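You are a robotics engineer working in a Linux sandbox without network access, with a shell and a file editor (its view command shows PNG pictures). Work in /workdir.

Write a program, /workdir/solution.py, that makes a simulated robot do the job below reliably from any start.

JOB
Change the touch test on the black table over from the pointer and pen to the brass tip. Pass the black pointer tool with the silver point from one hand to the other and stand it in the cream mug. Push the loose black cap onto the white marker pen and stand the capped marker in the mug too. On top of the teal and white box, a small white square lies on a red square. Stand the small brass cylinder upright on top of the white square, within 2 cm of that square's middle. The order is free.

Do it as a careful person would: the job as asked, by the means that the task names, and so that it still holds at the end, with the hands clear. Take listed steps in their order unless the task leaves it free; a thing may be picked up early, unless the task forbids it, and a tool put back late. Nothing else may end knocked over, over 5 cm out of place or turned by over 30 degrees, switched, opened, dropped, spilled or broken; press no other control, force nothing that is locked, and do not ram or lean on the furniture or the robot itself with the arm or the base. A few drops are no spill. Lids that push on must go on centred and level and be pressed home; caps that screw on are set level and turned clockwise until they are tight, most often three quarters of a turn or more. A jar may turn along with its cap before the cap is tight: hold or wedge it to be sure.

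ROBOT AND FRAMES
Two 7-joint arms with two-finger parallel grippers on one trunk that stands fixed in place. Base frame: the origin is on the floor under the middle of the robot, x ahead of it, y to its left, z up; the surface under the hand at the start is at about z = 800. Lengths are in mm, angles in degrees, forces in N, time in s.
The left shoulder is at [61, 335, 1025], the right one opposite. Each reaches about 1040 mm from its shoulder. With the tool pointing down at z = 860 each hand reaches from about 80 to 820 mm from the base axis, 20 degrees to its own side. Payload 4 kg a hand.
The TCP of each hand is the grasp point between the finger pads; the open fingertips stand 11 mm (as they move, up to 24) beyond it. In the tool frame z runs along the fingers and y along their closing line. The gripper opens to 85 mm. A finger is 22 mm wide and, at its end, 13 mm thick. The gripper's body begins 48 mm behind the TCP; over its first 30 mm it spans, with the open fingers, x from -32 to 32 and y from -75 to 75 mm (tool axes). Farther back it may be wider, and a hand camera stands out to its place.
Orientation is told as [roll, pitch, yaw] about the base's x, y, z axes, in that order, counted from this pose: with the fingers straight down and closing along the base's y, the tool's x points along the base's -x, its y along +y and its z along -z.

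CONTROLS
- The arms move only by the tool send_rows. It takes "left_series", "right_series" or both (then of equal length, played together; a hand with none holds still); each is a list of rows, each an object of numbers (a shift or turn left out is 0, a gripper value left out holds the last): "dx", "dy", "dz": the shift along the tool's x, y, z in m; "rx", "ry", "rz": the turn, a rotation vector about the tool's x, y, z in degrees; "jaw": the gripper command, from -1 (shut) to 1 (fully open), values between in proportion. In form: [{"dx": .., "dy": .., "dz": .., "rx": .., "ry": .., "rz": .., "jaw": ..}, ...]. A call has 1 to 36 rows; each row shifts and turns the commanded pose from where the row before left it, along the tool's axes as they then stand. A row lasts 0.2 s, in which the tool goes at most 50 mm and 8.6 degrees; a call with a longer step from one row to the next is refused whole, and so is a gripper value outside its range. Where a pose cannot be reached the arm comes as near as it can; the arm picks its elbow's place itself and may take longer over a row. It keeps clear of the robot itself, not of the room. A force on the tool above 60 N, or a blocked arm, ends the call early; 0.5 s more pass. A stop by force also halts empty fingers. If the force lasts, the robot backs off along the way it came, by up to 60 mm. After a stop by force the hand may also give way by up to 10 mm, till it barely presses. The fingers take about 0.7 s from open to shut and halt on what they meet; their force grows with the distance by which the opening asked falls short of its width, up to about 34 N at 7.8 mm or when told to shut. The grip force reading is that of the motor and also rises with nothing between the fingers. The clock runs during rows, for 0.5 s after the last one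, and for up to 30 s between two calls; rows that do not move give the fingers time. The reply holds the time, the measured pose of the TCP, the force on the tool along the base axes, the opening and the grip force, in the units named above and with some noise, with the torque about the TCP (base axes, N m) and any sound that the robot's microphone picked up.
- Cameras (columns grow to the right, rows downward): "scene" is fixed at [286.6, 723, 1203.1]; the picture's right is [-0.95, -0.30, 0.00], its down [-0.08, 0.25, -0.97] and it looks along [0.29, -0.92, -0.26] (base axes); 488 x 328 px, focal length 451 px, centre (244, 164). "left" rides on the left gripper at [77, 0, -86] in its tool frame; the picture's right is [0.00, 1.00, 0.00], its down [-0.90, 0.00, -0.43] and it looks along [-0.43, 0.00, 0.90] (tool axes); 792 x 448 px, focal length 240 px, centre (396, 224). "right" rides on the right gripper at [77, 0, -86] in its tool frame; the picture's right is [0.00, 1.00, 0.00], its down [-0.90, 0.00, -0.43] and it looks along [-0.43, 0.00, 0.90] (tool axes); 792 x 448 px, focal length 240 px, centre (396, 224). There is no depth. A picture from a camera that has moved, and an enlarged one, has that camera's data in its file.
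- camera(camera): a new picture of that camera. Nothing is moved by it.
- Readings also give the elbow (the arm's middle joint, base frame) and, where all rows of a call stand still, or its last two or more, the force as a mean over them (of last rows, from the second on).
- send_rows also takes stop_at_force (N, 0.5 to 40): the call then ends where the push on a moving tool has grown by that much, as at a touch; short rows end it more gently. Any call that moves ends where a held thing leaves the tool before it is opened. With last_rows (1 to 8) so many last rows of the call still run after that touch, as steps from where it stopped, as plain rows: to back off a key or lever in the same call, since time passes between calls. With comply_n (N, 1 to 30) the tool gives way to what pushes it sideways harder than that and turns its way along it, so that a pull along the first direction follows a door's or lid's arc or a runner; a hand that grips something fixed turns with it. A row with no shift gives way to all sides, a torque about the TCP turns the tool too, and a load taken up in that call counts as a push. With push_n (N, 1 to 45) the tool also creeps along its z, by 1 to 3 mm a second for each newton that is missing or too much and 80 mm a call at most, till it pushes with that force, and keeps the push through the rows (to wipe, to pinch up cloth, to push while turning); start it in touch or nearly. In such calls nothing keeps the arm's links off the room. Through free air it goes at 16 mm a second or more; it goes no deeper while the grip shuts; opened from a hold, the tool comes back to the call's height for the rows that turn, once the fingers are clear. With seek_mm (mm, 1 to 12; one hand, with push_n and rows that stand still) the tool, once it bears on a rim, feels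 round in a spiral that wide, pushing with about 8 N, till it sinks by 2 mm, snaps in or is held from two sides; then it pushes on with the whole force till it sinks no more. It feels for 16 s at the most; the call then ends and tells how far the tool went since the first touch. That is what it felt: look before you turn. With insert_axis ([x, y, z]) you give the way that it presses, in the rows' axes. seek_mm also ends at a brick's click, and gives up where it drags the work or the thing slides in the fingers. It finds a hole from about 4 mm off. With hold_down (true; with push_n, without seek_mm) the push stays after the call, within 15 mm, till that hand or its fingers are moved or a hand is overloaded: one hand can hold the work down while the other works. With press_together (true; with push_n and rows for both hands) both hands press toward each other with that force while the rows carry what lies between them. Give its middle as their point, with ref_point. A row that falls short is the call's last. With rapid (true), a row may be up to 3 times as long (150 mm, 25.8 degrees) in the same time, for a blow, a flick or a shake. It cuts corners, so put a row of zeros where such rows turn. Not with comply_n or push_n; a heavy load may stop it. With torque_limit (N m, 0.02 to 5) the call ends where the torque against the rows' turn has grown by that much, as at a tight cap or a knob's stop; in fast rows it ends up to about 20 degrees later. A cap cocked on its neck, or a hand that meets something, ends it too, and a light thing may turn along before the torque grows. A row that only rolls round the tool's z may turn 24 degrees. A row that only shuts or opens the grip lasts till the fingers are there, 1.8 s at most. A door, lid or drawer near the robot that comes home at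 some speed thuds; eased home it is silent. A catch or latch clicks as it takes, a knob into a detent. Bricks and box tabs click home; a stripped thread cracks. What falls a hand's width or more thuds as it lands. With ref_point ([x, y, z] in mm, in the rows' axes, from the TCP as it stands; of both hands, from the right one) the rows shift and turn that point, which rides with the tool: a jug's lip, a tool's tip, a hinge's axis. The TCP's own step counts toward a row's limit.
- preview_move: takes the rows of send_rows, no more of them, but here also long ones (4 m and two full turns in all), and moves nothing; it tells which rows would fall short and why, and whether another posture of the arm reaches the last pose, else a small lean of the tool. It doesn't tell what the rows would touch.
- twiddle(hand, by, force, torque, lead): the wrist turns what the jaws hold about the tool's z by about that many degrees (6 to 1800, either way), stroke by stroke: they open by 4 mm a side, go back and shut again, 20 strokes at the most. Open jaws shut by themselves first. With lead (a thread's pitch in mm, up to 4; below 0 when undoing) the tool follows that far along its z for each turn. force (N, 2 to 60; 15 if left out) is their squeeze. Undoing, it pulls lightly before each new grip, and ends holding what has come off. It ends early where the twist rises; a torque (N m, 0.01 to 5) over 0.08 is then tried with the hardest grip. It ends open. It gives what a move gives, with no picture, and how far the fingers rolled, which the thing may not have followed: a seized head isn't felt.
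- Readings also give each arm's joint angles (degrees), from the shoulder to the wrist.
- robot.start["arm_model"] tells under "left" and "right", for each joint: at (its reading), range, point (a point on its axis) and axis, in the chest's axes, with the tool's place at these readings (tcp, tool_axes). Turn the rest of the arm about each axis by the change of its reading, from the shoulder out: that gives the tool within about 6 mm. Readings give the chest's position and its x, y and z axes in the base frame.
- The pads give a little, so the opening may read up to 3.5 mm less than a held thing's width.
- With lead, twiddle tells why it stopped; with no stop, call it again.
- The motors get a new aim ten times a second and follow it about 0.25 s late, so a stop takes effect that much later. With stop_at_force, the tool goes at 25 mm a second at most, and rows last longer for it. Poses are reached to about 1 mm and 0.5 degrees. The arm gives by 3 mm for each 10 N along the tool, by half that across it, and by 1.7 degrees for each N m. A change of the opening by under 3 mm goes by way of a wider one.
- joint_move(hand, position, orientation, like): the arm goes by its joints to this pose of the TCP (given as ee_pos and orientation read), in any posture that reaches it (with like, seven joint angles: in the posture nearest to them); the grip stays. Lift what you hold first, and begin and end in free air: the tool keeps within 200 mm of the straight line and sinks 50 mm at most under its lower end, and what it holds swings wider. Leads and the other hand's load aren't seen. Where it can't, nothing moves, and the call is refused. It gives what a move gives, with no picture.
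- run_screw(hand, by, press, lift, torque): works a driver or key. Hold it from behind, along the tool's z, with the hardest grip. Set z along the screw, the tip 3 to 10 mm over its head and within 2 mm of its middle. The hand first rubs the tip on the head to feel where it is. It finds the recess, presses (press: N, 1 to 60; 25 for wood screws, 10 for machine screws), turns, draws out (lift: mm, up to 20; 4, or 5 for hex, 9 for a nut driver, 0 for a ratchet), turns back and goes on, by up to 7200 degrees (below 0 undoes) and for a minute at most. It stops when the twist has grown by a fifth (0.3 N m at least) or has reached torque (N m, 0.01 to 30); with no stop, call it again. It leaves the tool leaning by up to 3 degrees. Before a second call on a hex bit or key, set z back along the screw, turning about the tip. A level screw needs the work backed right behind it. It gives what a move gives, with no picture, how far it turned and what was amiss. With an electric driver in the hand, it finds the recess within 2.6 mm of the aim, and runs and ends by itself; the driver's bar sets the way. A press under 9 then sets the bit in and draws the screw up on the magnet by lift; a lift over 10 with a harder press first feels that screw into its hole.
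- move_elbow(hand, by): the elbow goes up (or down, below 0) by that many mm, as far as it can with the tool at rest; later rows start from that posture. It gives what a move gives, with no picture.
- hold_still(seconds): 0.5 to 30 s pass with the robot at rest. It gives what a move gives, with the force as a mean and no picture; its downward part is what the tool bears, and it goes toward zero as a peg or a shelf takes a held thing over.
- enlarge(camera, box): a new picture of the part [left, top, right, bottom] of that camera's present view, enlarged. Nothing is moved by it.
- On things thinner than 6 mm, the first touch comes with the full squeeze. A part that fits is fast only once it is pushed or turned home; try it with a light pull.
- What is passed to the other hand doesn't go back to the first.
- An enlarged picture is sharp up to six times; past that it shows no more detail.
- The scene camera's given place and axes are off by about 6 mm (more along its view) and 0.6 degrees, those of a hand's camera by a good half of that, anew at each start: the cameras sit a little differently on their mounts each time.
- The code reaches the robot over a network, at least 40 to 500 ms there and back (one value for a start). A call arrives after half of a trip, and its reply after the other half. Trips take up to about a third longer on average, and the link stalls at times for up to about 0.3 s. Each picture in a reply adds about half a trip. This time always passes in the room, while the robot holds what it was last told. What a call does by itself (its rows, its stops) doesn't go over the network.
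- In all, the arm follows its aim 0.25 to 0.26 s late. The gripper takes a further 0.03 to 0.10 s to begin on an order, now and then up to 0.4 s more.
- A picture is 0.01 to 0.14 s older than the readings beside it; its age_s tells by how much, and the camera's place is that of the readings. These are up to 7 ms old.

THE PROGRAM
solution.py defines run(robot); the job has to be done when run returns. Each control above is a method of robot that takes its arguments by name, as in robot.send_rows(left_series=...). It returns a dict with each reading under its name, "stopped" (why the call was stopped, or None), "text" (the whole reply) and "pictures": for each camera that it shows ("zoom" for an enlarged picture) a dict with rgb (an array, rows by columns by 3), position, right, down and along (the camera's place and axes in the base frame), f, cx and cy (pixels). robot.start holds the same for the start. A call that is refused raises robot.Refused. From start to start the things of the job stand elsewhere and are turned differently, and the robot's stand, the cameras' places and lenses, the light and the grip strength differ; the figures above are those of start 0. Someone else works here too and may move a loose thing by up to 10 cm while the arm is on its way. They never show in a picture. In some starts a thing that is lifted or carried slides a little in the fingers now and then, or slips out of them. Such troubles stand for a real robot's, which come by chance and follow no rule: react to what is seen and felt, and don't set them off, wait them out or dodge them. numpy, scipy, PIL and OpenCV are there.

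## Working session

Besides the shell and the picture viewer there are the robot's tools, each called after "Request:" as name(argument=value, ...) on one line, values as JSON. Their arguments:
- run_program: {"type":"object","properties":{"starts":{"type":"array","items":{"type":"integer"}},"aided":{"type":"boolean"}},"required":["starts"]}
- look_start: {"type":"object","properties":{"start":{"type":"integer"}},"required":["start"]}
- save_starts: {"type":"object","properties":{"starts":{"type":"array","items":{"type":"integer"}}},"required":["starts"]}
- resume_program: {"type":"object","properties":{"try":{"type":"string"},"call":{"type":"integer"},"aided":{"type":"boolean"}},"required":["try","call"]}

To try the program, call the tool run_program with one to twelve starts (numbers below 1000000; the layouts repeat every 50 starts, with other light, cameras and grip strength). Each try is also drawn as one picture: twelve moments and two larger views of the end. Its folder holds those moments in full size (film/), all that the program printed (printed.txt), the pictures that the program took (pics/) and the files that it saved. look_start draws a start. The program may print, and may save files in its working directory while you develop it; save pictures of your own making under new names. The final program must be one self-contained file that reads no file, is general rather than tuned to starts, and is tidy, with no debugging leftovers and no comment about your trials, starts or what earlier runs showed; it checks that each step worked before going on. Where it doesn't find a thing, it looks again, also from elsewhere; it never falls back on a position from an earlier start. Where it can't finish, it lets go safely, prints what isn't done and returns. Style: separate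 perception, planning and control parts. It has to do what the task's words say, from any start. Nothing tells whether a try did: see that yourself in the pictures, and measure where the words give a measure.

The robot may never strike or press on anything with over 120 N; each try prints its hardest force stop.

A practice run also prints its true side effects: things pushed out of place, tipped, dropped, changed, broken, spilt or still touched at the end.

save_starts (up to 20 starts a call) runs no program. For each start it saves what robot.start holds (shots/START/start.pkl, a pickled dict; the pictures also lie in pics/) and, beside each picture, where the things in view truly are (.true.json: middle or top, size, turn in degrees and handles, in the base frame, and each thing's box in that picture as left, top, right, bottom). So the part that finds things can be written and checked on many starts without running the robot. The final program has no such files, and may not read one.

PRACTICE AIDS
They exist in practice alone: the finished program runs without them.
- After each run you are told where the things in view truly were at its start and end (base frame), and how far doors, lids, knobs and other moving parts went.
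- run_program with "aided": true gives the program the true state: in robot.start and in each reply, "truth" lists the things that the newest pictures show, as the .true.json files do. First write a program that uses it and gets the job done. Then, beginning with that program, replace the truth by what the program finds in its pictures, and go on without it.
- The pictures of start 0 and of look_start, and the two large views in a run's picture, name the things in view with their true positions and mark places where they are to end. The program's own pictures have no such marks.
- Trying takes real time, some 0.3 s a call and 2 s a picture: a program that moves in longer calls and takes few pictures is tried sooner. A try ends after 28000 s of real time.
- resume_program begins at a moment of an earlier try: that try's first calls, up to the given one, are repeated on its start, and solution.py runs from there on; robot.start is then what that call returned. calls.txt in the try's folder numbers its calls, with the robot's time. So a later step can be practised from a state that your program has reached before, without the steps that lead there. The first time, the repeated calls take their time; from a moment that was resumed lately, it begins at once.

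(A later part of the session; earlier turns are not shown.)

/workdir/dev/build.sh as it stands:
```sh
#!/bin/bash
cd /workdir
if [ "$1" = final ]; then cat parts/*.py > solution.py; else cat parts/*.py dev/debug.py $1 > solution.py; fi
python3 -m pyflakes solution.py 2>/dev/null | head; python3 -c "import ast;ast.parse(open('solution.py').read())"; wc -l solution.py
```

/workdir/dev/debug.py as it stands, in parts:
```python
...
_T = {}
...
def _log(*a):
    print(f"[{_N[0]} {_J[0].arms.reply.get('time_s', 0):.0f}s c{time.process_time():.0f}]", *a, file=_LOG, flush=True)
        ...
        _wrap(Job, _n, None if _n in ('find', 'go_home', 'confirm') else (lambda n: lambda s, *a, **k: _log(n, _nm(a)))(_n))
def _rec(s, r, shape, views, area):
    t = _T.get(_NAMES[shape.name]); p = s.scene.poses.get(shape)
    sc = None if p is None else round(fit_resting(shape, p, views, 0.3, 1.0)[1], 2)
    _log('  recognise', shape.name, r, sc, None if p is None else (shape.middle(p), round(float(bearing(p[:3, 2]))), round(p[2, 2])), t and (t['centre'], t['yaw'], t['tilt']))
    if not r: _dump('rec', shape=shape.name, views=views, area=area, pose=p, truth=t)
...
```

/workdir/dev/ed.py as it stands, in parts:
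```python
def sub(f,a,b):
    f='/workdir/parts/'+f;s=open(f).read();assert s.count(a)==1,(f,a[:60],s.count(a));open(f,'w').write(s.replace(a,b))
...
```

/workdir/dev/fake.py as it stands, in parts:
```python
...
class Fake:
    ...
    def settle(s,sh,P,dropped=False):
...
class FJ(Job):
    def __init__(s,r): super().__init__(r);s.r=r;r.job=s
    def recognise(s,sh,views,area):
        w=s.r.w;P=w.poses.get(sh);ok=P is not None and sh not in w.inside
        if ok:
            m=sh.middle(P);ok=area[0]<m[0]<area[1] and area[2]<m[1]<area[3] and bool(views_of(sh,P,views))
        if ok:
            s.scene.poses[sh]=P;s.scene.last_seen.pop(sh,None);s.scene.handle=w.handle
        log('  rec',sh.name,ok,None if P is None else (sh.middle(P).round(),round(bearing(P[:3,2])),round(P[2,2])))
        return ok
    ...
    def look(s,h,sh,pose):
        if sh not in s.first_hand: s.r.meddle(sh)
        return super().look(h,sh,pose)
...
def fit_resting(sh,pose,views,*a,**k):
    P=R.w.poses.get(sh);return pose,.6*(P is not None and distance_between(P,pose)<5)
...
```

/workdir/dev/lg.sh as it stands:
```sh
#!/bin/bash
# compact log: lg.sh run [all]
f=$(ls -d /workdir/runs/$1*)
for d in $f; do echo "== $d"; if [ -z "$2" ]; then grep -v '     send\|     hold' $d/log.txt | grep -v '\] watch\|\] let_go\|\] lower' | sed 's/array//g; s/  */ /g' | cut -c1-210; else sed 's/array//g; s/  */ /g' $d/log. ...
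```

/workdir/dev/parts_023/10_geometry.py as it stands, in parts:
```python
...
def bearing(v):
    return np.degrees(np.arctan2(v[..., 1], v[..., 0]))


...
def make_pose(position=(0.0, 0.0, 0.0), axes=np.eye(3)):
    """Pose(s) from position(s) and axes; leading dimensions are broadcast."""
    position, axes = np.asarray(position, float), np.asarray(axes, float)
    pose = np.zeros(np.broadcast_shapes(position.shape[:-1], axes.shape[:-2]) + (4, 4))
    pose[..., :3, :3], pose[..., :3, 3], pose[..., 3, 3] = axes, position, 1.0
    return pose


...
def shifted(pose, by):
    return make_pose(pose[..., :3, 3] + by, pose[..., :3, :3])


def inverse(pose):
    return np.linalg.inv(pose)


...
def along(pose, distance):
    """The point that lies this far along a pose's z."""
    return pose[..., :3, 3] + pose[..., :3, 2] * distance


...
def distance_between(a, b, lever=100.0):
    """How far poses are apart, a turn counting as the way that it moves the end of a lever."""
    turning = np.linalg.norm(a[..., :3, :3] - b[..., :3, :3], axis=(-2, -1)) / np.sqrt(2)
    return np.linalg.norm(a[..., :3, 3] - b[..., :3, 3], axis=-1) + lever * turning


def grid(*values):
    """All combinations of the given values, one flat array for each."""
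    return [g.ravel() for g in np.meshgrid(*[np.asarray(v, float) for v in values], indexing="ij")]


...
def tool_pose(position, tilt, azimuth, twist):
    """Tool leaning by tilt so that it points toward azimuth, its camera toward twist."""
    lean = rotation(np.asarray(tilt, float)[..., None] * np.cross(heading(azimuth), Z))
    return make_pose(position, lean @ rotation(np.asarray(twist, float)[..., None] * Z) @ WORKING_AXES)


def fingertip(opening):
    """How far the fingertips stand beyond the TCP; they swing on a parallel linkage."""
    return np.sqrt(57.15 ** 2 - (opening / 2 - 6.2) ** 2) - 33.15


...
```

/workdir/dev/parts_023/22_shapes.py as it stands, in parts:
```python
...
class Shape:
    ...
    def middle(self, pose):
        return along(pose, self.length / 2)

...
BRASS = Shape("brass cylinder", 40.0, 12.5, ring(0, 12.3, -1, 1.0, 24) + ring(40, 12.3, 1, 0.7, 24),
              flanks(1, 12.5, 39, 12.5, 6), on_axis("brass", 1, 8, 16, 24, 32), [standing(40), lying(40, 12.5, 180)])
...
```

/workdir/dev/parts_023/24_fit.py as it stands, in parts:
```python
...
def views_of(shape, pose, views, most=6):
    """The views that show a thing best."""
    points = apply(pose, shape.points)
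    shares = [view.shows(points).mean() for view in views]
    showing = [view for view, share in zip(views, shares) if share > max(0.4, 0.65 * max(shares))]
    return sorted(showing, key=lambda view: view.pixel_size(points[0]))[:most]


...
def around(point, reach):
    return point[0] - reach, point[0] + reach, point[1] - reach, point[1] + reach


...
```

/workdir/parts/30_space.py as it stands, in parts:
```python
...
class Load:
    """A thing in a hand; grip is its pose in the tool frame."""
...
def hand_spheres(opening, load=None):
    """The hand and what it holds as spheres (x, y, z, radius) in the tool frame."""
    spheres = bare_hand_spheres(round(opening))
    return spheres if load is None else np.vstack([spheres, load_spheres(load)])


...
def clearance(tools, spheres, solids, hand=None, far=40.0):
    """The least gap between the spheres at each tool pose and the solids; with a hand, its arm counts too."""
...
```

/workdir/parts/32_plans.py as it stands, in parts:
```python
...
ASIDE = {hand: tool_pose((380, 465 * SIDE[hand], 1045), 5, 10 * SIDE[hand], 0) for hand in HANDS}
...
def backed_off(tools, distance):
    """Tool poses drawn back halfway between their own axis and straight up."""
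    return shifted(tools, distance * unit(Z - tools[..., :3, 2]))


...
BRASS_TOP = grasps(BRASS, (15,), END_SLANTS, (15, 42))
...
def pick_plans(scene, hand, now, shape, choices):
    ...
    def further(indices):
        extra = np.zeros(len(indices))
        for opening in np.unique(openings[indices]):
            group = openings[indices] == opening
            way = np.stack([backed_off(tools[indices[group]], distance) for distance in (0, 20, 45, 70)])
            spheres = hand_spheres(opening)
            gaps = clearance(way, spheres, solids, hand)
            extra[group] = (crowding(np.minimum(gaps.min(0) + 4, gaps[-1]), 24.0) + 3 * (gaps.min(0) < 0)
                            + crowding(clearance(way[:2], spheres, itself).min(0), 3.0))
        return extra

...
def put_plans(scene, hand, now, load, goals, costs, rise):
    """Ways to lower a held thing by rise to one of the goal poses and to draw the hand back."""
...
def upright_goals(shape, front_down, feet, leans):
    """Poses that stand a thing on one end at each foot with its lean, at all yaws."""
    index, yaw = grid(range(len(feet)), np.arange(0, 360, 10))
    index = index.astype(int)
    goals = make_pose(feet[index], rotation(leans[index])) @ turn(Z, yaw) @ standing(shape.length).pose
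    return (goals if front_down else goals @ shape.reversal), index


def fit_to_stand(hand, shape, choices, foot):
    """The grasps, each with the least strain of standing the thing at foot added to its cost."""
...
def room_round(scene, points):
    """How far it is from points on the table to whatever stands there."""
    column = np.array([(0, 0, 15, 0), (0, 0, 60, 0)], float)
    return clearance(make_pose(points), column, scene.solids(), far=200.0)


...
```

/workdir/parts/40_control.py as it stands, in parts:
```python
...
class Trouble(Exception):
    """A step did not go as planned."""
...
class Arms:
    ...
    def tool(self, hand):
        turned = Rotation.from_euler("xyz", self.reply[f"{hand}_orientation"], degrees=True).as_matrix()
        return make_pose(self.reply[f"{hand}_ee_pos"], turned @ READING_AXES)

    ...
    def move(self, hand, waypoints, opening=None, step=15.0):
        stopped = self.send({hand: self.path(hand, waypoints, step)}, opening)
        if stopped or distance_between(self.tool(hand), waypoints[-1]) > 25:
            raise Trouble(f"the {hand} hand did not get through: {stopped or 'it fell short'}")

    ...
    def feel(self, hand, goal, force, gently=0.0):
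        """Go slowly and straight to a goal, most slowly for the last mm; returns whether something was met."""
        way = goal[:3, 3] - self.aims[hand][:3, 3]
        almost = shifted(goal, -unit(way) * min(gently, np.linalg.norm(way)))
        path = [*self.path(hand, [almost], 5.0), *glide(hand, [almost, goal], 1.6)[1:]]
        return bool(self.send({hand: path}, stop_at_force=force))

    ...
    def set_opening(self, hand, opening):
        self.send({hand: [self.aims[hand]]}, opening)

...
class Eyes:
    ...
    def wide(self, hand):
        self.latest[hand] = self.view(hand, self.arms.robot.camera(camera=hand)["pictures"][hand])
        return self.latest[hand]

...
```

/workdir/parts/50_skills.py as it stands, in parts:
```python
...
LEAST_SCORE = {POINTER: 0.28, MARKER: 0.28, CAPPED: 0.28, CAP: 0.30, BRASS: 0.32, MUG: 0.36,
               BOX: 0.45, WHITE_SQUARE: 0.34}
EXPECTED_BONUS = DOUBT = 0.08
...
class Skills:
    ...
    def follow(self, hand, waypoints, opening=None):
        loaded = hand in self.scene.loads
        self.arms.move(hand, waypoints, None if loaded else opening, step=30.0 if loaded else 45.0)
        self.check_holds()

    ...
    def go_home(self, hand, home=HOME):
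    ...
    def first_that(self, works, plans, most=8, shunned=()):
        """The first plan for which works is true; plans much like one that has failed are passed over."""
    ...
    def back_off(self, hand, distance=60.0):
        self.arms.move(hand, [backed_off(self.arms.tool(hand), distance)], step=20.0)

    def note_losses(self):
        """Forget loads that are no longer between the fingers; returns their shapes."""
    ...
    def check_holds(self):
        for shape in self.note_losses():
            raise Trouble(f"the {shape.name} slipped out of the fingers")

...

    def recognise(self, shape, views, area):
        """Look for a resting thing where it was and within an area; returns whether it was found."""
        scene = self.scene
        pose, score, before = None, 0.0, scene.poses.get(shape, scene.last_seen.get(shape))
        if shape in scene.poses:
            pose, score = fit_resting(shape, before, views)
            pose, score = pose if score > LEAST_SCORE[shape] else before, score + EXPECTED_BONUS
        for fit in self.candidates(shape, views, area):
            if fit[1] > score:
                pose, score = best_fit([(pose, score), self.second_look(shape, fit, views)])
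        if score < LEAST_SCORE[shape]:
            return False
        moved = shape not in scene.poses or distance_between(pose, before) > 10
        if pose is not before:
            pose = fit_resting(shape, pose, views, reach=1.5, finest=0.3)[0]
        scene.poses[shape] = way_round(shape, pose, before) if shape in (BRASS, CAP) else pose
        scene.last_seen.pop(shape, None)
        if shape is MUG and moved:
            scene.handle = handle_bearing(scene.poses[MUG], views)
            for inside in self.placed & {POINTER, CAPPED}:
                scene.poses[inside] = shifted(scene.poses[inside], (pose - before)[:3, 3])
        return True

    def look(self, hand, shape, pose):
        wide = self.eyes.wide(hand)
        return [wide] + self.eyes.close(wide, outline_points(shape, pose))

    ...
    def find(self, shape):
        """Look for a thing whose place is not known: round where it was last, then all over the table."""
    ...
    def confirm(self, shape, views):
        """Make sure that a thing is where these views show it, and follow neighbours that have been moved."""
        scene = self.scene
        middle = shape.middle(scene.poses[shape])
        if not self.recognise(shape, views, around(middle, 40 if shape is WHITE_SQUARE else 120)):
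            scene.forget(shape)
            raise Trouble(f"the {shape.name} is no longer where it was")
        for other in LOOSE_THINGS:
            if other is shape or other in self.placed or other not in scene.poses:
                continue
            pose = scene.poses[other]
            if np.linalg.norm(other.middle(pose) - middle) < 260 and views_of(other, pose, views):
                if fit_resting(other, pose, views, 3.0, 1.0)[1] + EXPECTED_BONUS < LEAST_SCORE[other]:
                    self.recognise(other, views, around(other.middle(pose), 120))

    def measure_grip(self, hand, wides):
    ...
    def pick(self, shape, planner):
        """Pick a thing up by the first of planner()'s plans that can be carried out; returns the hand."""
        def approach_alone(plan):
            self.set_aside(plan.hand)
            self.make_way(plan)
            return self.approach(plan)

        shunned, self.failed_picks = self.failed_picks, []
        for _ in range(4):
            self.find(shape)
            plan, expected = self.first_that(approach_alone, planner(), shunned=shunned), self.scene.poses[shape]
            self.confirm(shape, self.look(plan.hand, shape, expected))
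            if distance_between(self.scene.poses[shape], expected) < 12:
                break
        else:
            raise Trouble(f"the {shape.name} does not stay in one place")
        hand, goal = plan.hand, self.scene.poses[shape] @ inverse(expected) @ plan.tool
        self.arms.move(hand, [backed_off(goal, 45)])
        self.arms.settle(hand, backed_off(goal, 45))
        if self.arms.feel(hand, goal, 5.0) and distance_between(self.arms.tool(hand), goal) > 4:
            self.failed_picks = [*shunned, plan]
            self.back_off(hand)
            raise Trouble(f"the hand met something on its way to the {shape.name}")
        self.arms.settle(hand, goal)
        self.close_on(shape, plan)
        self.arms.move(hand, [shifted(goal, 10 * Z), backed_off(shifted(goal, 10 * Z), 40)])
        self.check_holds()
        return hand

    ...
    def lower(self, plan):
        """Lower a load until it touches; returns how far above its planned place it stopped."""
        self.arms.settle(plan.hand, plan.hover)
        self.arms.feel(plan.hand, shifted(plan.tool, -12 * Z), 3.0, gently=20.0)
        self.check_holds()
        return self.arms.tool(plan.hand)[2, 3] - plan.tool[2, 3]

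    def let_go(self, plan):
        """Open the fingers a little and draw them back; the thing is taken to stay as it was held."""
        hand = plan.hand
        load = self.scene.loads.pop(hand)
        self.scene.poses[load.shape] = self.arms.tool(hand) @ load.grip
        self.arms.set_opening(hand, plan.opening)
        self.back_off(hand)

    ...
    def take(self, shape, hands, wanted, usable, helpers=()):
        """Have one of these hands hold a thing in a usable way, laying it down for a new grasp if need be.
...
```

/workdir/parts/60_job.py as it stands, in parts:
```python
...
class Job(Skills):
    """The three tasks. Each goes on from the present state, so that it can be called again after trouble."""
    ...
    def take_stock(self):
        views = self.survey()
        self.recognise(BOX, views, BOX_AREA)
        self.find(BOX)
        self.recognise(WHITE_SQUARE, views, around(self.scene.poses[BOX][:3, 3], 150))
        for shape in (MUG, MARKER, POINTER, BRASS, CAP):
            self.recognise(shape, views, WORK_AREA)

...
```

```bash
cd /workdir; for r in 012_start12 016_start6 020_start6 021_start17 026_start28; do echo == $r; sed 's/array//g; s/  */ /g; s/q \[.*de [0-9]*//; s/the commanded pose.*//' runs/$r/log.txt | awk '/pick brass/{p=1} p' | grep -B3 -A4 'TROUBLE.*\(left the tool\|slipped\)' | grep -v 'watch\|set_brass\|bring_over' | cut -c1-170; sed 's/array//g; s/  */ /g' runs/$r/log.txt | grep 'recognise brass' | cut -c1-140 | tail -7; done 2>&1 | head -90
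```

```text
== 012_start12
[204 323s c60] send 2 l[478. 52. 836.] tilt 30 az -15 tw -15 w 24.7 38.0 F [0.0, 0.6, 0.3]  
[205 323s c60] recognise brass cylinder True 0.59 (([484.1, 50. , 821.1]), -45, -1) ([483.0, 50.0, 820.0], -40.0, 0)
[206 325s c60] send 5 l[466. 52. 885.] tilt 30 az -15 tw -15 w 0.1 5.7 F [-0.9, 0.3, 0.8]  
[207 327s c61] TROUBLE in pick the brass cylinder slipped out of the fingers
[209 330s c61] send 7 l[377. 55. 958.] tilt 5 az -18 tw 0 w 85.2 0.0 F [-0.1, -0.1, -0.5]  
[210 330s c61] recognise brass cylinder True 0.45 (([499.9, 74.9, 812.5]), 39, 0) ([499.0, 76.0, 813.0], -51.0, 90)
[9 11s c14] recognise brass cylinder True 0.55 (([483.5, 50.5, 820. ]), 0, -1) ([483.0, 51.0, 820.0], -39.0, 0)
[199 313s c60] recognise brass cylinder True 0.75 (([484.2, 50.2, 820. ]), 0, -1) ([483.0, 51.0, 820.0], -39.0, 0)
[205 323s c60] recognise brass cylinder True 0.59 (([484.1, 50. , 821.1]), -45, -1) ([483.0, 50.0, 820.0], -40.0, 0)
[210 330s c61] recognise brass cylinder True 0.45 (([499.9, 74.9, 812.5]), 39, 0) ([499.0, 76.0, 813.0], -51.0, 90)
[214 337s c63] recognise brass cylinder True 0.44 (([500.3, 74.9, 812.5]), 38, 0) ([499.0, 76.0, 813.0], -51.0, 90)
[219 346s c63] recognise brass cylinder True 0.36 (([495.5, 68.9, 813.7]), 42, 0) ([500.0, 75.0, 812.0], -51.0, 90)
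[242 379s c66] recognise brass cylinder True 0.56 (([687.5, 236.8, 917. ]), 0, -1) ([688.0, 237.0, 917.0], 59.0, 180)
== 016_start6
[259 376s c71] send 2 r[852. -10. 833.] tilt 50 az 30 tw 30 w 51.8 0.1 F [-0.9, 1.0, -0.2]  
[260 377s c71] send 2 r[852. -10. 833.] tilt 50 az 30 tw 30 w 24.6 27.8 F [0.1, 0.6, -0.3]  
[261 380s c71] send 5 r[838. -19. 879.] tilt 50 az 30 tw 30 w 0.0 22.0 F [0.1, -0.4, 0.9]  stopped in row 5 (right hand): the held thing left the tool; 
[261 380s c71] TROUBLE in pick the right hand did not get through: stopped in row 5 (right hand): the held thing left the tool; 
[264 383s c72] send 4 r[777. -41. 919.] tilt 30 az 20 tw 30 w 85.2 0.0 F [-0.3, -0.4, 0.4]  
[266 383s c72] recognise brass cylinder True 0.43 (([862.9, 18.7, 812.5]), -119, 0) ([862.0, 19.0, 813.0], -27.0, 90)
[10 9s c13] recognise brass cylinder True 0.6 (([859.2, -5.8, 820. ]), 0, -1) ([860.0, -5.0, 820.0], 31.0, 0)
[255 369s c71] recognise brass cylinder True 0.61 (([859.8, -5.2, 820. ]), 0, -1) ([860.0, -5.0, 820.0], 31.0, 0)
[266 383s c72] recognise brass cylinder True 0.43 (([862.9, 18.7, 812.5]), -119, 0) ([862.0, 19.0, 813.0], -27.0, 90)
[270 387s c74] recognise brass cylinder True 0.38 (([862.1, 18.9, 812.5]), -118, 0) ([862.0, 19.0, 813.0], -27.0, 90)
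[283 407s c76] recognise brass cylinder True 0.46 (([ 500.2, -120. , 812.5]), -90, 0) ([500.0, -120.0, 812.0], 0.0, 90)
[287 411s c77] recognise brass cylinder True 0.51 (([ 500.2, -119.3, 812.5]), -90, 0) ([500.0, -120.0, 812.0], 0.0, 90)
[313 444s c80] recognise brass cylinder True 0.55 (([691. , 241.8, 917. ]), 0, -1) ([692.0, 241.0, 917.0], 25.0, 0)
== 020_start6
[179 269s c62] plan 2.0 r[683. 235. 929.] tilt 50 az 30 tw 30 41.0 
[181 271s c63] send 7 l[ 351. 471. 1023.] tilt 15 az 11 tw -0 w 34.5 0.1 F [0.1, 0.2, 0.4]  
[183 274s c63] send 16 r[775. 86. 989.] tilt 50 az 30 tw 30 w 0.2 18.1 F [-0.5, 0.8, 0.0]  stopped in row 10 (right hand): the held thing left the tool; 
[183 274s c63] TROUBLE in approach the right hand did not get through: stopped in row 10 (right hand): the held thing left the tool; 
[185 276s c63] send 2 r[776. 85. 989.] tilt 50 az 30 tw 30 w 9.8 0.2 F [0.0, -0.1, 0.3]  
[187 280s c63] send 13 r[ 465. -300. 952.] tilt 15 az 29 tw 30 w 9.8 0.1 F [-0.1, -0.3, 0.4]  
--
[199 297s c66] lay_down left left
[199 297s c67] plan 2.4 l[491. 51. 828.] tilt 40 az 45 tw 45 41.0 
[201 301s c67] send 19 l[758. 8. 932.] tilt 36 az -1 tw 2 w 0.0 22.4 F [-0.1, -2.1, -0.4]  stopped in row 7 (left hand): the held thing left the tool; 
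[201 301s c67] TROUBLE in approach the left hand did not get through: stopped in row 7 (left hand): the held thing left the tool; 
[203 304s c67] send 2 l[759. 10. 931.] tilt 36 az -0 tw 1 w 10.0 0.0 F [0.2, 0.2, -0.5]  
[205 307s c68] send 11 l[467. 303. 950.] tilt 15 az -30 tw -30 w 10.0 0.0 F [-0.3, 0.2, 0.2]  
[308 455s c97] recognise brass cylinder True 0.57 (([586. , 119.2, 892.5]), -94, 0) ([497.0, 63.0, 813.0], 135.0, 90)
[314 461s c100] recognise brass cylinder False -0.02 (([586. , 119.2, 892.5]), -94, 0) ([497.0, 63.0, 813.0], 135.0, 90)
[317 466s c102] recognise brass cylinder True 0.52 (([497.2, 63. , 812.5]), -136, 0) ([497.0, 63.0, 813.0], 135.0, 90)
[323 474s c105] recognise brass cylinder True 0.6 (([496.7, 63.5, 812.5]), -135, 0) ([497.0, 63.0, 813.0], 135.0, 90)
[334 495s c109] recognise brass cylinder True 0.44 (([438. , -5.5, 812.5]), 150, 0) ([438.0, -5.0, 813.0], 60.0, 90)
[338 499s c111] recognise brass cylinder True 0.63 (([438.7, -5.5, 812.5]), 149, 0) ([438.0, -5.0, 813.0], 60.0, 90)
[367 539s c116] recognise brass cylinder True 0.68 (([690.2, 242.2, 917. ]), 0, -1) ([690.0, 241.0, 917.0], -163.0, 0)
== 021_start17
[186 327s c112] plan 2.7 r[635. 234. 931.] tilt 40 az 44 tw 45 41.0 
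[189 330s c113] send 8 l[ 350. 468. 1020.] tilt 15 az 10 tw 0 w 85.1 0.1 F [-0.5, 0.0, -0.2]  
[191 333s c113] send 20 r[550. -28. 958.] tilt 27 az 41 tw 38 w 0.2 26.4 F [-1.7, 1.3, 0.4]  stopped in row 11 (right hand): the held thing left the tool; 
[191 333s c113] TROUBLE in approach the right hand did not get through: stopped in row 11 (right hand): the held thing left the tool; 
[193 336s c113] send 2 r[551. -31. 958.] tilt 27 az 40 tw 38 w 10.0 0.0 F [0.2, -0.5, 1.2]  
[195 338s c113] send 7 l[466. 298. 948.] tilt 15 az -30 tw -30 w 85.1 0.0 F [-0.9, -0.2, 0.3]  
[10 10s c27] recognise brass cylinder True 0.62 (([613.8, -91.8, 820. ]), 0, -1) None
[162 292s c107] recognise brass cylinder True 0.65 (([614.2, -91.2, 820. ]), 0, -1) None
[199 341s c115] recognise brass cylinder True 0.42 (([ 470.6, -163.9, 812.5]), 18, 0) None
[205 353s c118] recognise brass cylinder True 0.61 (([ 468.9, -165.1, 812.5]), 19, 0) None
[233 396s c124] recognise brass cylinder True 0.47 (([641.5, 241.2, 917. ]), 0, -1) None
== 026_start28
[172 279s c71] plan 1.4 l[684. 241. 932.] tilt 30 az -30 tw -30 41.0 
[174 282s c71] send 15 l[607. 132. 952.] tilt 30 az -29 tw -30 w 0.2 23.7 F [-0.8, 0.7, -0.6]  stopped in row 10 (left hand): the held thing left the tool; 
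[174 282s c71] TROUBLE in approach the left hand did not get through: stopped in row 10 (left hand): the held thing left the tool; 
[176 284s c71] send 2 l[606. 130. 952.] tilt 30 az -29 tw -30 w 10.0 0.0 F [0.5, 0.1, 0.2]  
[178 286s c72] send 4 l[519. 100. 936.] tilt 18 az -19 tw -30 w 85.3 0.1 F [-0.1, -0.5, 0.7]  
--
[191 305s c74] plan 1.3 r[678. 229. 935.] tilt 50 az 40 tw 40 41.0 
[193 307s c74] send 28 r[552. 26. 990.] tilt 39 az 89 tw -78 w 0.0 24.4 F [-0.4, 1.6, 0.4]  stopped in row 7 (right hand): the held thing left the tool; 
[193 307s c74] TROUBLE in approach the right hand did not get through: stopped in row 7 (right hand): the held thing left the tool; 
[195 310s c74] send 2 r[553. 24. 990.] tilt 39 az 88 tw -79 w 10.1 0.1 F [-0.3, 0.0, 0.1]  
[197 315s c75] send 19 r[ 463. -302. 950.] tilt 15 az 29 tw 30 w 10.1 0.0 F [-0.5, -0.8, -0.5]  
[9 10s c17] recognise brass cylinder True 0.62 (([517. , -19.2, 820. ]), 0, -1) None
[166 268s c71] recognise brass cylinder True 0.74 (([517.2, -19.5, 820. ]), 0, -1) None
[180 286s c72] recognise brass cylinder True 0.52 (([539.6, 43.6, 812.5]), 91, 0) None
[186 295s c74] recognise brass cylinder True 0.54 (([539.3, 43.6, 812.5]), 92, 0) None
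[201 317s c76] recognise brass cylinder True 0.48 (([538.1, -30.8, 812.5]), 97, 0) None
[207 326s c77] recognise brass cylinder True 0.57 (([538.9, -31.1, 812.5]), 96, 0) None
[235 367s c82] recognise brass cylinder True 0.69 (([689.8, 239.5, 917. ]), 0, -1) None
```

```bash
cd /workdir; cat > dev/s_fall.py <<'E'

def _do(self):
    import random
    rnd = random.Random(int(self.arms.robot.start['left_ee_pos'][0] * 10))
    self.take_stock()
    hand = 'left'
    self.go_home('right', ASIDE)
    x, y = grid(np.arange(380, 561, 20), np.arange(-260, 200, 20))
    P = np.column_stack([x, y, 0 * x + 800]); bp = self.scene.poses.pop(BRASS)
    room = room_round(self.scene, P); self.scene.poses[BRASS] = bp
    A = np.array([370., 160, 800]); B = np.array([350., -60, 800])
    def truth():
        self.eyes.wide(hand); return _T['brass test cylinder']
    def stand(spot):
        hand = self.take(BRASS, ['left'], lambda h: fit_to_stand(h, BRASS, BRASS_TOP, spot), lambda h, l: l.grip[2, 2] > 0.3, ['right'])
        goals, index = upright_goals(BRASS, True, spot[None], np.zeros((1, 3)))
        plan = self.first_that(self.approach, put_plans(self.scene, hand, self.arms.tool(hand), self.scene.loads[hand], goals, 0 * index, 35))
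        self.lower(plan); self.let_go(plan)
    here, there, ready, drops, guess = A, B, False, 0, None
    for k in range(36):
      try:
        if not ready:
            stand(here); t = truth(); _log('STOOD', t['tilt'], guess); tilt0 = t['tilt']; ready = True; guess = None
            self.go_home('right', ASIDE)
        t = truth(); c = np.array([*t['centre'][:2], 800.])
        slant, h = rnd.choice((0, 15, 35)), rnd.choice((20, 100))
        T = tool_pose(np.zeros(3), slant, -20, -20); T = shifted(T, c + 25 * Z - along(T, fingertip(25) - 10))
        self.arms.move(hand, [backed_off(T, 50)], 50); self.arms.move(hand, [T]); self.arms.settle(hand, T)
        self.arms.set_opening(hand, 0.)
        grip = inverse(self.arms.tool(hand)) @ make_pose(c) @ BRASS.rests[0].pose
        self.scene.poses.pop(BRASS, None); self.scene.loads[hand] = Load(BRASS, grip)
        U = shifted(T, there - c)
        try:
            self.arms.move(hand, [shifted(T, h * Z), shifted(U, h * Z), shifted(T, h * Z), shifted(U, h * Z), shifted(U, 8 * Z)], step=30.); self.check_holds()
        except Trouble as e:
            path = self.arms.paths[hand]; stop = self.arms.tool(hand)[:3, 3]
            self.note_losses(); self.find(BRASS); t = _T['brass test cylinder']; p = self.scene.poses[BRASS]
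            _log('FALL slant', slant, 'h', h, 'from', c, 'to', there, 'tilt0', tilt0, str(e)[-120:-90], 'stop', stop + c - T[:3, 3], 'ended', t['centre'], t['tilt'], 'bottom toward', round(float(bearing(p[:3, 2]))))
            ready = False; continue
        self.arms.feel(hand, shifted(U, -6 * Z), 3.0, gently=10); self.scene.loads.pop(hand)
        self.arms.set_opening(hand, 45); self.back_off(hand, 50)
        self.scene.poses[BRASS] = make_pose(there) @ BRASS.rests[0].pose
        here, there = there, here
      except Trouble as e:
        _log('T', e); self.note_losses(); ready = False
    self.go_home('left'); self.go_home('right')
Job.do = _do
E
dev/build.sh dev/s_fall.py
```

```text
2390 solution.py
```

Request:
run_program(starts=[28,6], aided=true)

```text
start 28: the program ran to its end; ended at 568 s after 352 calls; force stops 0; side effects: brass pin tipped; brass pin is still touched; picture: runs/032_start28/film.png
truly, at the start (base frame, mm): black pointer tool middle [902.0, -16.0, 811.0], turned -170.0 degrees; mug middle [789.0, -231.0, 847.0], turned -172.0 degrees; white marker pen middle [622.0, -86.0, 808.0], turned -2.0 degrees; brass test cylinder middle [517.0, -19.0, 820.0], turned 96.0 degrees; white square middle [690.0, 240.0, 894.0], turned 0.0 degrees; black marker cap middle [499.0, -130.0, 821.0], turned 0.0 degrees; red test square middle [690.0, 240.0, 886.0], turned 0.0 degrees; lamp head middle [698.0, 335.0, 1375.0], turned to 0.0 degrees (shut -25.0, open 25.0); teal and white box middle [703.0, 267.0, 840.0], turned -1.0 degrees
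truly, at the end (base frame, mm): black pointer tool middle [902.0, -16.0, 811.0], turned -170.0 degrees; mug middle [789.0, -231.0, 847.0], turned -172.0 degrees; white marker pen middle [622.0, -86.0, 808.0], turned -2.0 degrees; brass test cylinder middle [470.0, 296.0, 932.0], turned -106.0 degrees; white square middle [690.0, 240.0, 894.0], turned 0.0 degrees; black marker cap middle [499.0, -130.0, 821.0], turned 0.0 degrees; red test square middle [690.0, 240.0, 886.0], turned 0.0 degrees; teal and white box middle [703.0, 267.0, 840.0], turned -1.0 degrees; lamp swivel foot middle [708.0, 478.0, 890.0], turned to 0.0 degrees (shut -60.0, open 60.0); lower lamp arm middle [648.0, 563.0, 1084.0], turned to 0.0 degrees (shut -20.0, open 20.0); camera lead middle [878.0, 239.0, 1028.0]; upper lamp arm middle [643.0, 569.0, 1245.0], turned to 0.0 degrees (shut -25.0, open 25.0)
truly, parts that move: lamp head turns from -25 (shut) to 25 (open) degrees: 0 at the start, 0 to 0 on the way, 0 at the end; lamp swivel foot turns from -60 (shut) to 60 (open) degrees: 0 at the start, 0 to 0 on the way, 0 at the end; lower lamp arm turns from -20 (shut) to 20 (open) degrees: 0 at the start, 0 to 0 on the way, 0 at the end; upper lamp arm turns from -25 (shut) to 25 (open) degrees: 0 at the start, 0 to 0 on the way, 0 at the end
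placed 0 calls 352 cpu 68

start 6: the program ran to its end; ended at 128 s after 68 calls; force stops 0; side effects: brass pin tipped; brass pin is still touched; picture: runs/032_start6/film.png
truly, at the start (base frame, mm): black pointer tool middle [796.0, -56.0, 811.0], turned -100.0 degrees; mug middle [629.0, -249.0, 847.0], turned 94.0 degrees; white marker pen middle [622.0, -86.0, 808.0], turned -2.0 degrees; brass test cylinder middle [860.0, -5.0, 820.0], turned 31.0 degrees; white square middle [690.0, 240.0, 894.0], turned 0.0 degrees; black marker cap middle [499.0, -130.0, 821.0], turned 0.0 degrees; red test square middle [690.0, 240.0, 886.0], turned 0.0 degrees; teal and white box middle [703.0, 267.0, 840.0], turned -1.0 degrees; lamp head middle [698.0, 335.0, 1375.0], turned to 0.0 degrees (shut -25.0, open 25.0)
truly, at the end (base frame, mm): black pointer tool middle [796.0, -56.0, 811.0], turned -100.0 degrees; mug middle [629.0, -249.0, 847.0], turned 94.0 degrees; white marker pen middle [622.0, -86.0, 808.0], turned -2.0 degrees; brass test cylinder middle [474.0, 296.0, 930.0], turned 102.0 degrees; white square middle [690.0, 240.0, 894.0], turned 0.0 degrees; black marker cap middle [499.0, -130.0, 821.0], turned 0.0 degrees; red test square middle [690.0, 240.0, 886.0], turned 0.0 degrees; teal and white box middle [703.0, 267.0, 840.0], turned -1.0 degrees; lamp swivel foot middle [708.0, 478.0, 890.0], turned to 0.0 degrees (shut -60.0, open 60.0); lower lamp arm middle [648.0, 563.0, 1084.0], turned to 0.0 degrees (shut -20.0, open 20.0); camera lead middle [878.0, 239.0, 1028.0]
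truly, parts that move: lamp head turns from -25 (shut) to 25 (open) degrees: 0 at the start, 0 to 0 on the way, 0 at the end; lamp swivel foot turns from -60 (shut) to 60 (open) degrees: 0 at the start, 0 to 0 on the way, 0 at the end; lower lamp arm turns from -20 (shut) to 20 (open) degrees: 0 at the start, 0 to 0 on the way, 0 at the end
placed 0 calls 68 cpu 30
```

```bash
cd /workdir; grep -h 'FALL\|STOOD\|\] T \|Traceback\|Error' runs/032*/log.txt | sed 's/  */ /g' | cut -c1-260
```

```text
[30 62s c26] STOOD 0 None
[54 110s c26] T the left hand did not get through: it fell short
[74 138s c28] STOOD 0 None
[97 176s c29] FALL slant 15 h 100 from [350. -60. 800.] to [370. 160. 800.] tilt0 0 not get through: stopped in r stop [358.1 22.2 900.5] ended [334.0, -83.0, 813.0] 90 bottom toward 54
[114 205s c31] STOOD 0 None
[194 333s c41] FALL slant 35 h 20 from [350. -59. 800.] to [370. 160. 800.] tilt0 0 stop [361. 79.1 818. ] ended [411.0, 172.0, 866.0] 31 bottom toward 81
[202 346s c41] STOOD 0 None
[249 415s c53] FALL slant 35 h 100 from [350. -61. 800.] to [370. 160. 800.] tilt0 0 stop [368.5 160.7 896.7] ended [406.0, 170.0, 864.0] 30 bottom toward 82
[256 426s c53] STOOD 0 None
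[271 449s c54] FALL slant 15 h 20 from [349. -61. 800.] to [370. 160. 800.] tilt0 0 not get through: stopped in ro stop [367.1 133.1 819.9] ended [375.0, 92.0, 813.0] 90 bottom toward -119
[282 466s c56] T the left hand did not get through: stopped in row 9 (left hand): the held thing left the tool; the commanded pose is now the measured one
[298 487s c58] T the left hand did not get through: stopped in row 9 (left hand): the held thing left the tool; the commanded pose is now the measured one
[313 507s c60] T the left hand did not get through: stopped in row 12 (left hand): the held thing left the tool; the commanded pose is now the measured one
[350 564s c68] T no way was found to get there
[350 564s c68] T no way was found to get there
[350 564s c68] T no way was found to get there
[350 564s c68] T no way was found to get there
[350 564s c68] T no way was found to get there
[350 564s c68] T no way was found to get there
[350 564s c68] T no way was found to get there
[350 564s c68] T no way was found to get there
[350 564s c68] T no way was found to get there
[350 564s c68] T no way was found to get there
[350 564s c68] T no way was found to get there
[350 564s c68] T no way was found to get there
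[350 564s c68] T no way was found to get there
[350 564s c68] T no way was found to get there
[350 564s c68] T no way was found to get there
[350 564s c68] T no way was found to get there
[350 564s c68] T no way was found to get there
[350 564s c68] T no way was found to get there
[350 564s c68] T no way was found to get there
[350 564s c68] T no way was found to get there
[350 564s c68] T no way was found to get there
[27 62s c28] STOOD 0 None
[57 111s c30] FALL slant 0 h 20 from [371. 160. 800.] to [350. -60. 800.] tilt0 0 not get through: stopped in r stop [351.9 -21.2 820.1] ended [317.0, 70.0, 813.0] 90 bottom toward -108
[66 124s c30] T no way was found to get there
[66 124s c30] T no way was found to get there
[66 124s c30] T no way was found to get there
[66 124s c30] T no way was found to get there
[66 124s c30] T no way was found to get there
[66 124s c30] T no way was found to get there
[66 124s c30] T no way was found to get there
[66 124s c30] T no way was found to get there
[66 124s c31] T no way was found to get there
[66 124s c31] T no way was found to get there
[66 124s c31] T no way was found to get there
[66 124s c31] T no way was found to get there
[66 124s c31] T no way was found to get there
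[66 124s c31] T no way was found to get there
[66 124s c31] T no way was found to get there
[66 124s c31] T no way was found to get there
[66 124s c31] T no way was found to get there
[66 124s c31] T no way was found to get there
[66 124s c31] T no way was found to get there
[66 124s c31] T no way was found to get there
[66 124s c31] T no way was found to get there
[66 124s c31] T no way was found to get there
[66 124s c31] T no way was found to get there
[66 124s c31] T no way was found to get there
[66 124s c31] T no way was found to get there
[66 124s c31] T no way was found to get there
[66 124s c31] T no way was found to get there
[66 124s c31] T no way was found to get there
[66 124s c31] T no way was found to get there
[66 124s c31] T no way was found to get there
[66 124s c31] T no way was found to get there
[66 124s c31] T no way was found to get there
[66 124s c31] T no way was found to get there
```

```bash
cd /workdir; ls runs/023_start23 runs/023_start23/film | head -40; grep -h 'Trouble' runs/032_start6/printed.txt | head -3; dev/lg.sh 032_start6 all | awk -F'[][ ]' '$2>=57 && $2<=66' | grep -v '\] T no' | cut -c1-200 | head -20
```

```text
runs/023_start23:
calls.txt
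dump.pkl
film
film.png
log.txt
pics
printed.txt
solution.py

runs/023_start23/film:
00_0s.png
01_54s.png
02_78s.png
03_105s.png
04_137s.png
05_176s.png
06_226s.png
07_282s.png
08_351s.png
09_443s.png
10_550s.png
11_663s.png
[57 111s c30] recognise brass cylinder True 0.52 (([317. , 70.3, 812.5]), -108, 0) ([317.0, 70.0, 813.0], -17.0, 90)
[57 111s c30] FALL slant 0 h 20 from [371. 160. 800.] to [350. -60. 800.] tilt0 0 not get through: stopped in r stop [351.9 -21.2 820.1] ended [317.0, 70.0, 813.0] 90 bottom toward -108
[57 111s c30] pick brass cylinder
[57 111s c30] plan 2.8 l[322. 84. 830.] tilt 30 az -108 tw -108 52.0 o[-13. -0. 12.2] ax60.0
[59 115s c30] send 16 l[328. 102. 898.] tilt 30 az -107 tw -108 w 52.1 0.0 F [-0.1, -0.7, 0.2] q [-22, 27, -48, 124, -17, 36, 99] de 117 
[61 115s c30] recognise brass cylinder True 0.68 (([317. , 69.8, 812.5]), -107, 0) ([317.0, 70.0, 813.0], -17.0, 90)
[62 117s c30] send 3 l[325. 96. 874.] tilt 30 az -107 tw -107 w 52.1 0.1 F [0.9, 0.4, -0.1] q [-19, 31, -46, 126, -16, 30, 99] de 125 
[63 120s c30] send 12 5.0 l[322. 85. 830.] tilt 30 az -107 tw -107 w 52.1 0.0 F [0.2, 1.3, 0.3] q [-14, 38, -43, 128, -14, 20, 98] de 139 
[64 121s c30] send 2 l[321. 83. 830.] tilt 30 az -107 tw -107 w 52.1 0.0 F [0.4, 0.7, -1.1] q [-14, 38, -44, 128, -15, 20, 98] de 142 
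[65 122s c30] send 2 l[321. 84. 830.] tilt 30 az -107 tw -107 w 24.7 27.3 F [0.8, 0.2, 0.4] q [-14, 38, -44, 128, -15, 20, 98] de 142 
[66 124s c30] send 5 l[325. 94. 878.] tilt 30 az -107 tw -107 w 24.7 28.2 F [-0.1, -0.6, -1.4] q [-20, 31, -47, 125, -16, 30, 98] de 125 
```

```bash
cd /workdir/dev; cat > e1.py <<'E'
from ed import *
sub('32_plans.py','''            gaps = clearance(way, spheres, solids, hand)
''','''            gaps = clearance(way, spheres, solids, hand)
            gaps[0] = np.minimum(gaps[0], clearance(way[0], hand_spheres(width), solids))
''')
sub('50_skills.py','step=30.0 if loaded else 45.0','step=20.0 if loaded else 45.0')
sub('50_skills.py','''    def recognise(self, shape, views, area):
        """Look for a resting thing where it was and within an area; returns whether it was found."""''',
'''    def recognise(self, shape, views, area, doubt=0.0):
        """Look for a resting thing where it was and within an area; returns whether it was found."""''')
sub('50_skills.py','''        if score < LEAST_SCORE[shape]:
            return False''','''        if score < LEAST_SCORE[shape] + doubt:
            return False''')
sub('50_skills.py','''            if np.linalg.norm(other.middle(pose) - middle) < 260 and views_of(other, pose, views):
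                if fit_resting(other, pose, views, 3.0, 1.0)[1] + EXPECTED_BONUS < LEAST_SCORE[other]:
                    self.recognise(other, views, around(other.middle(pose), 120))
''','''            if np.linalg.norm(other.middle(pose) - middle) < 260:
                if fit_resting(other, pose, views, 3.0, 1.0)[1] + EXPECTED_BONUS < LEAST_SCORE[other]:
                    self.recognise(other, views, around(other.middle(pose), 120), DOUBT)
''')
sub('50_skills.py','''            plan, expected = self.first_that(approach_alone, planner(), shunned=shunned), self.scene.poses[shape]
            self.confirm(shape, self.look(plan.hand, shape, expected))
            if distance_between(self.scene.poses[shape], expected) < 12:
                break
        else:
            raise Trouble(f"the {shape.name} does not stay in one place")
        hand, goal = plan.hand, self.scene.poses[shape] @ inverse(expected) @ plan.tool
''','''            plan, expected = self.first_that(approach_alone, planner(), shunned=shunned), dict(self.scene.poses)
            self.confirm(shape, self.look(plan.hand, shape, expected[shape]))
            if all(distance_between(self.scene.poses[thing], pose) < 12 for thing, pose in expected.items()):
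                break
        else:
            raise Trouble(f"things round the {shape.name} do not stay in one place")
        hand, goal = plan.hand, self.scene.poses[shape] @ inverse(expected[shape]) @ plan.tool
''')
E
python3 e1.py; sed -i 's/def _rec(s, r, shape, views, area):/def _rec(s, r, shape, views, area, doubt=0):/' debug.py; sed -i 's/def recognise(s,sh,views,area):/def recognise(s,sh,views,area,doubt=0):/' fake.py
sed -i 's/        if sh not in s.first_hand: s.r.meddle(sh)/        if sh not in s.first_hand: s.r.meddle(sh if s.r.rng.random()<.5 else [MUG,BRASS,POINTER,CAP][s.r.rng.integers(4)])/' fake.py
cd ..; dev/build.sh; cd dev; (timeout 1500 python3 fake.py .12 .2 $(seq 50 89) > o1.txt 2>&1 &)
```

```text
2344 solution.py
```

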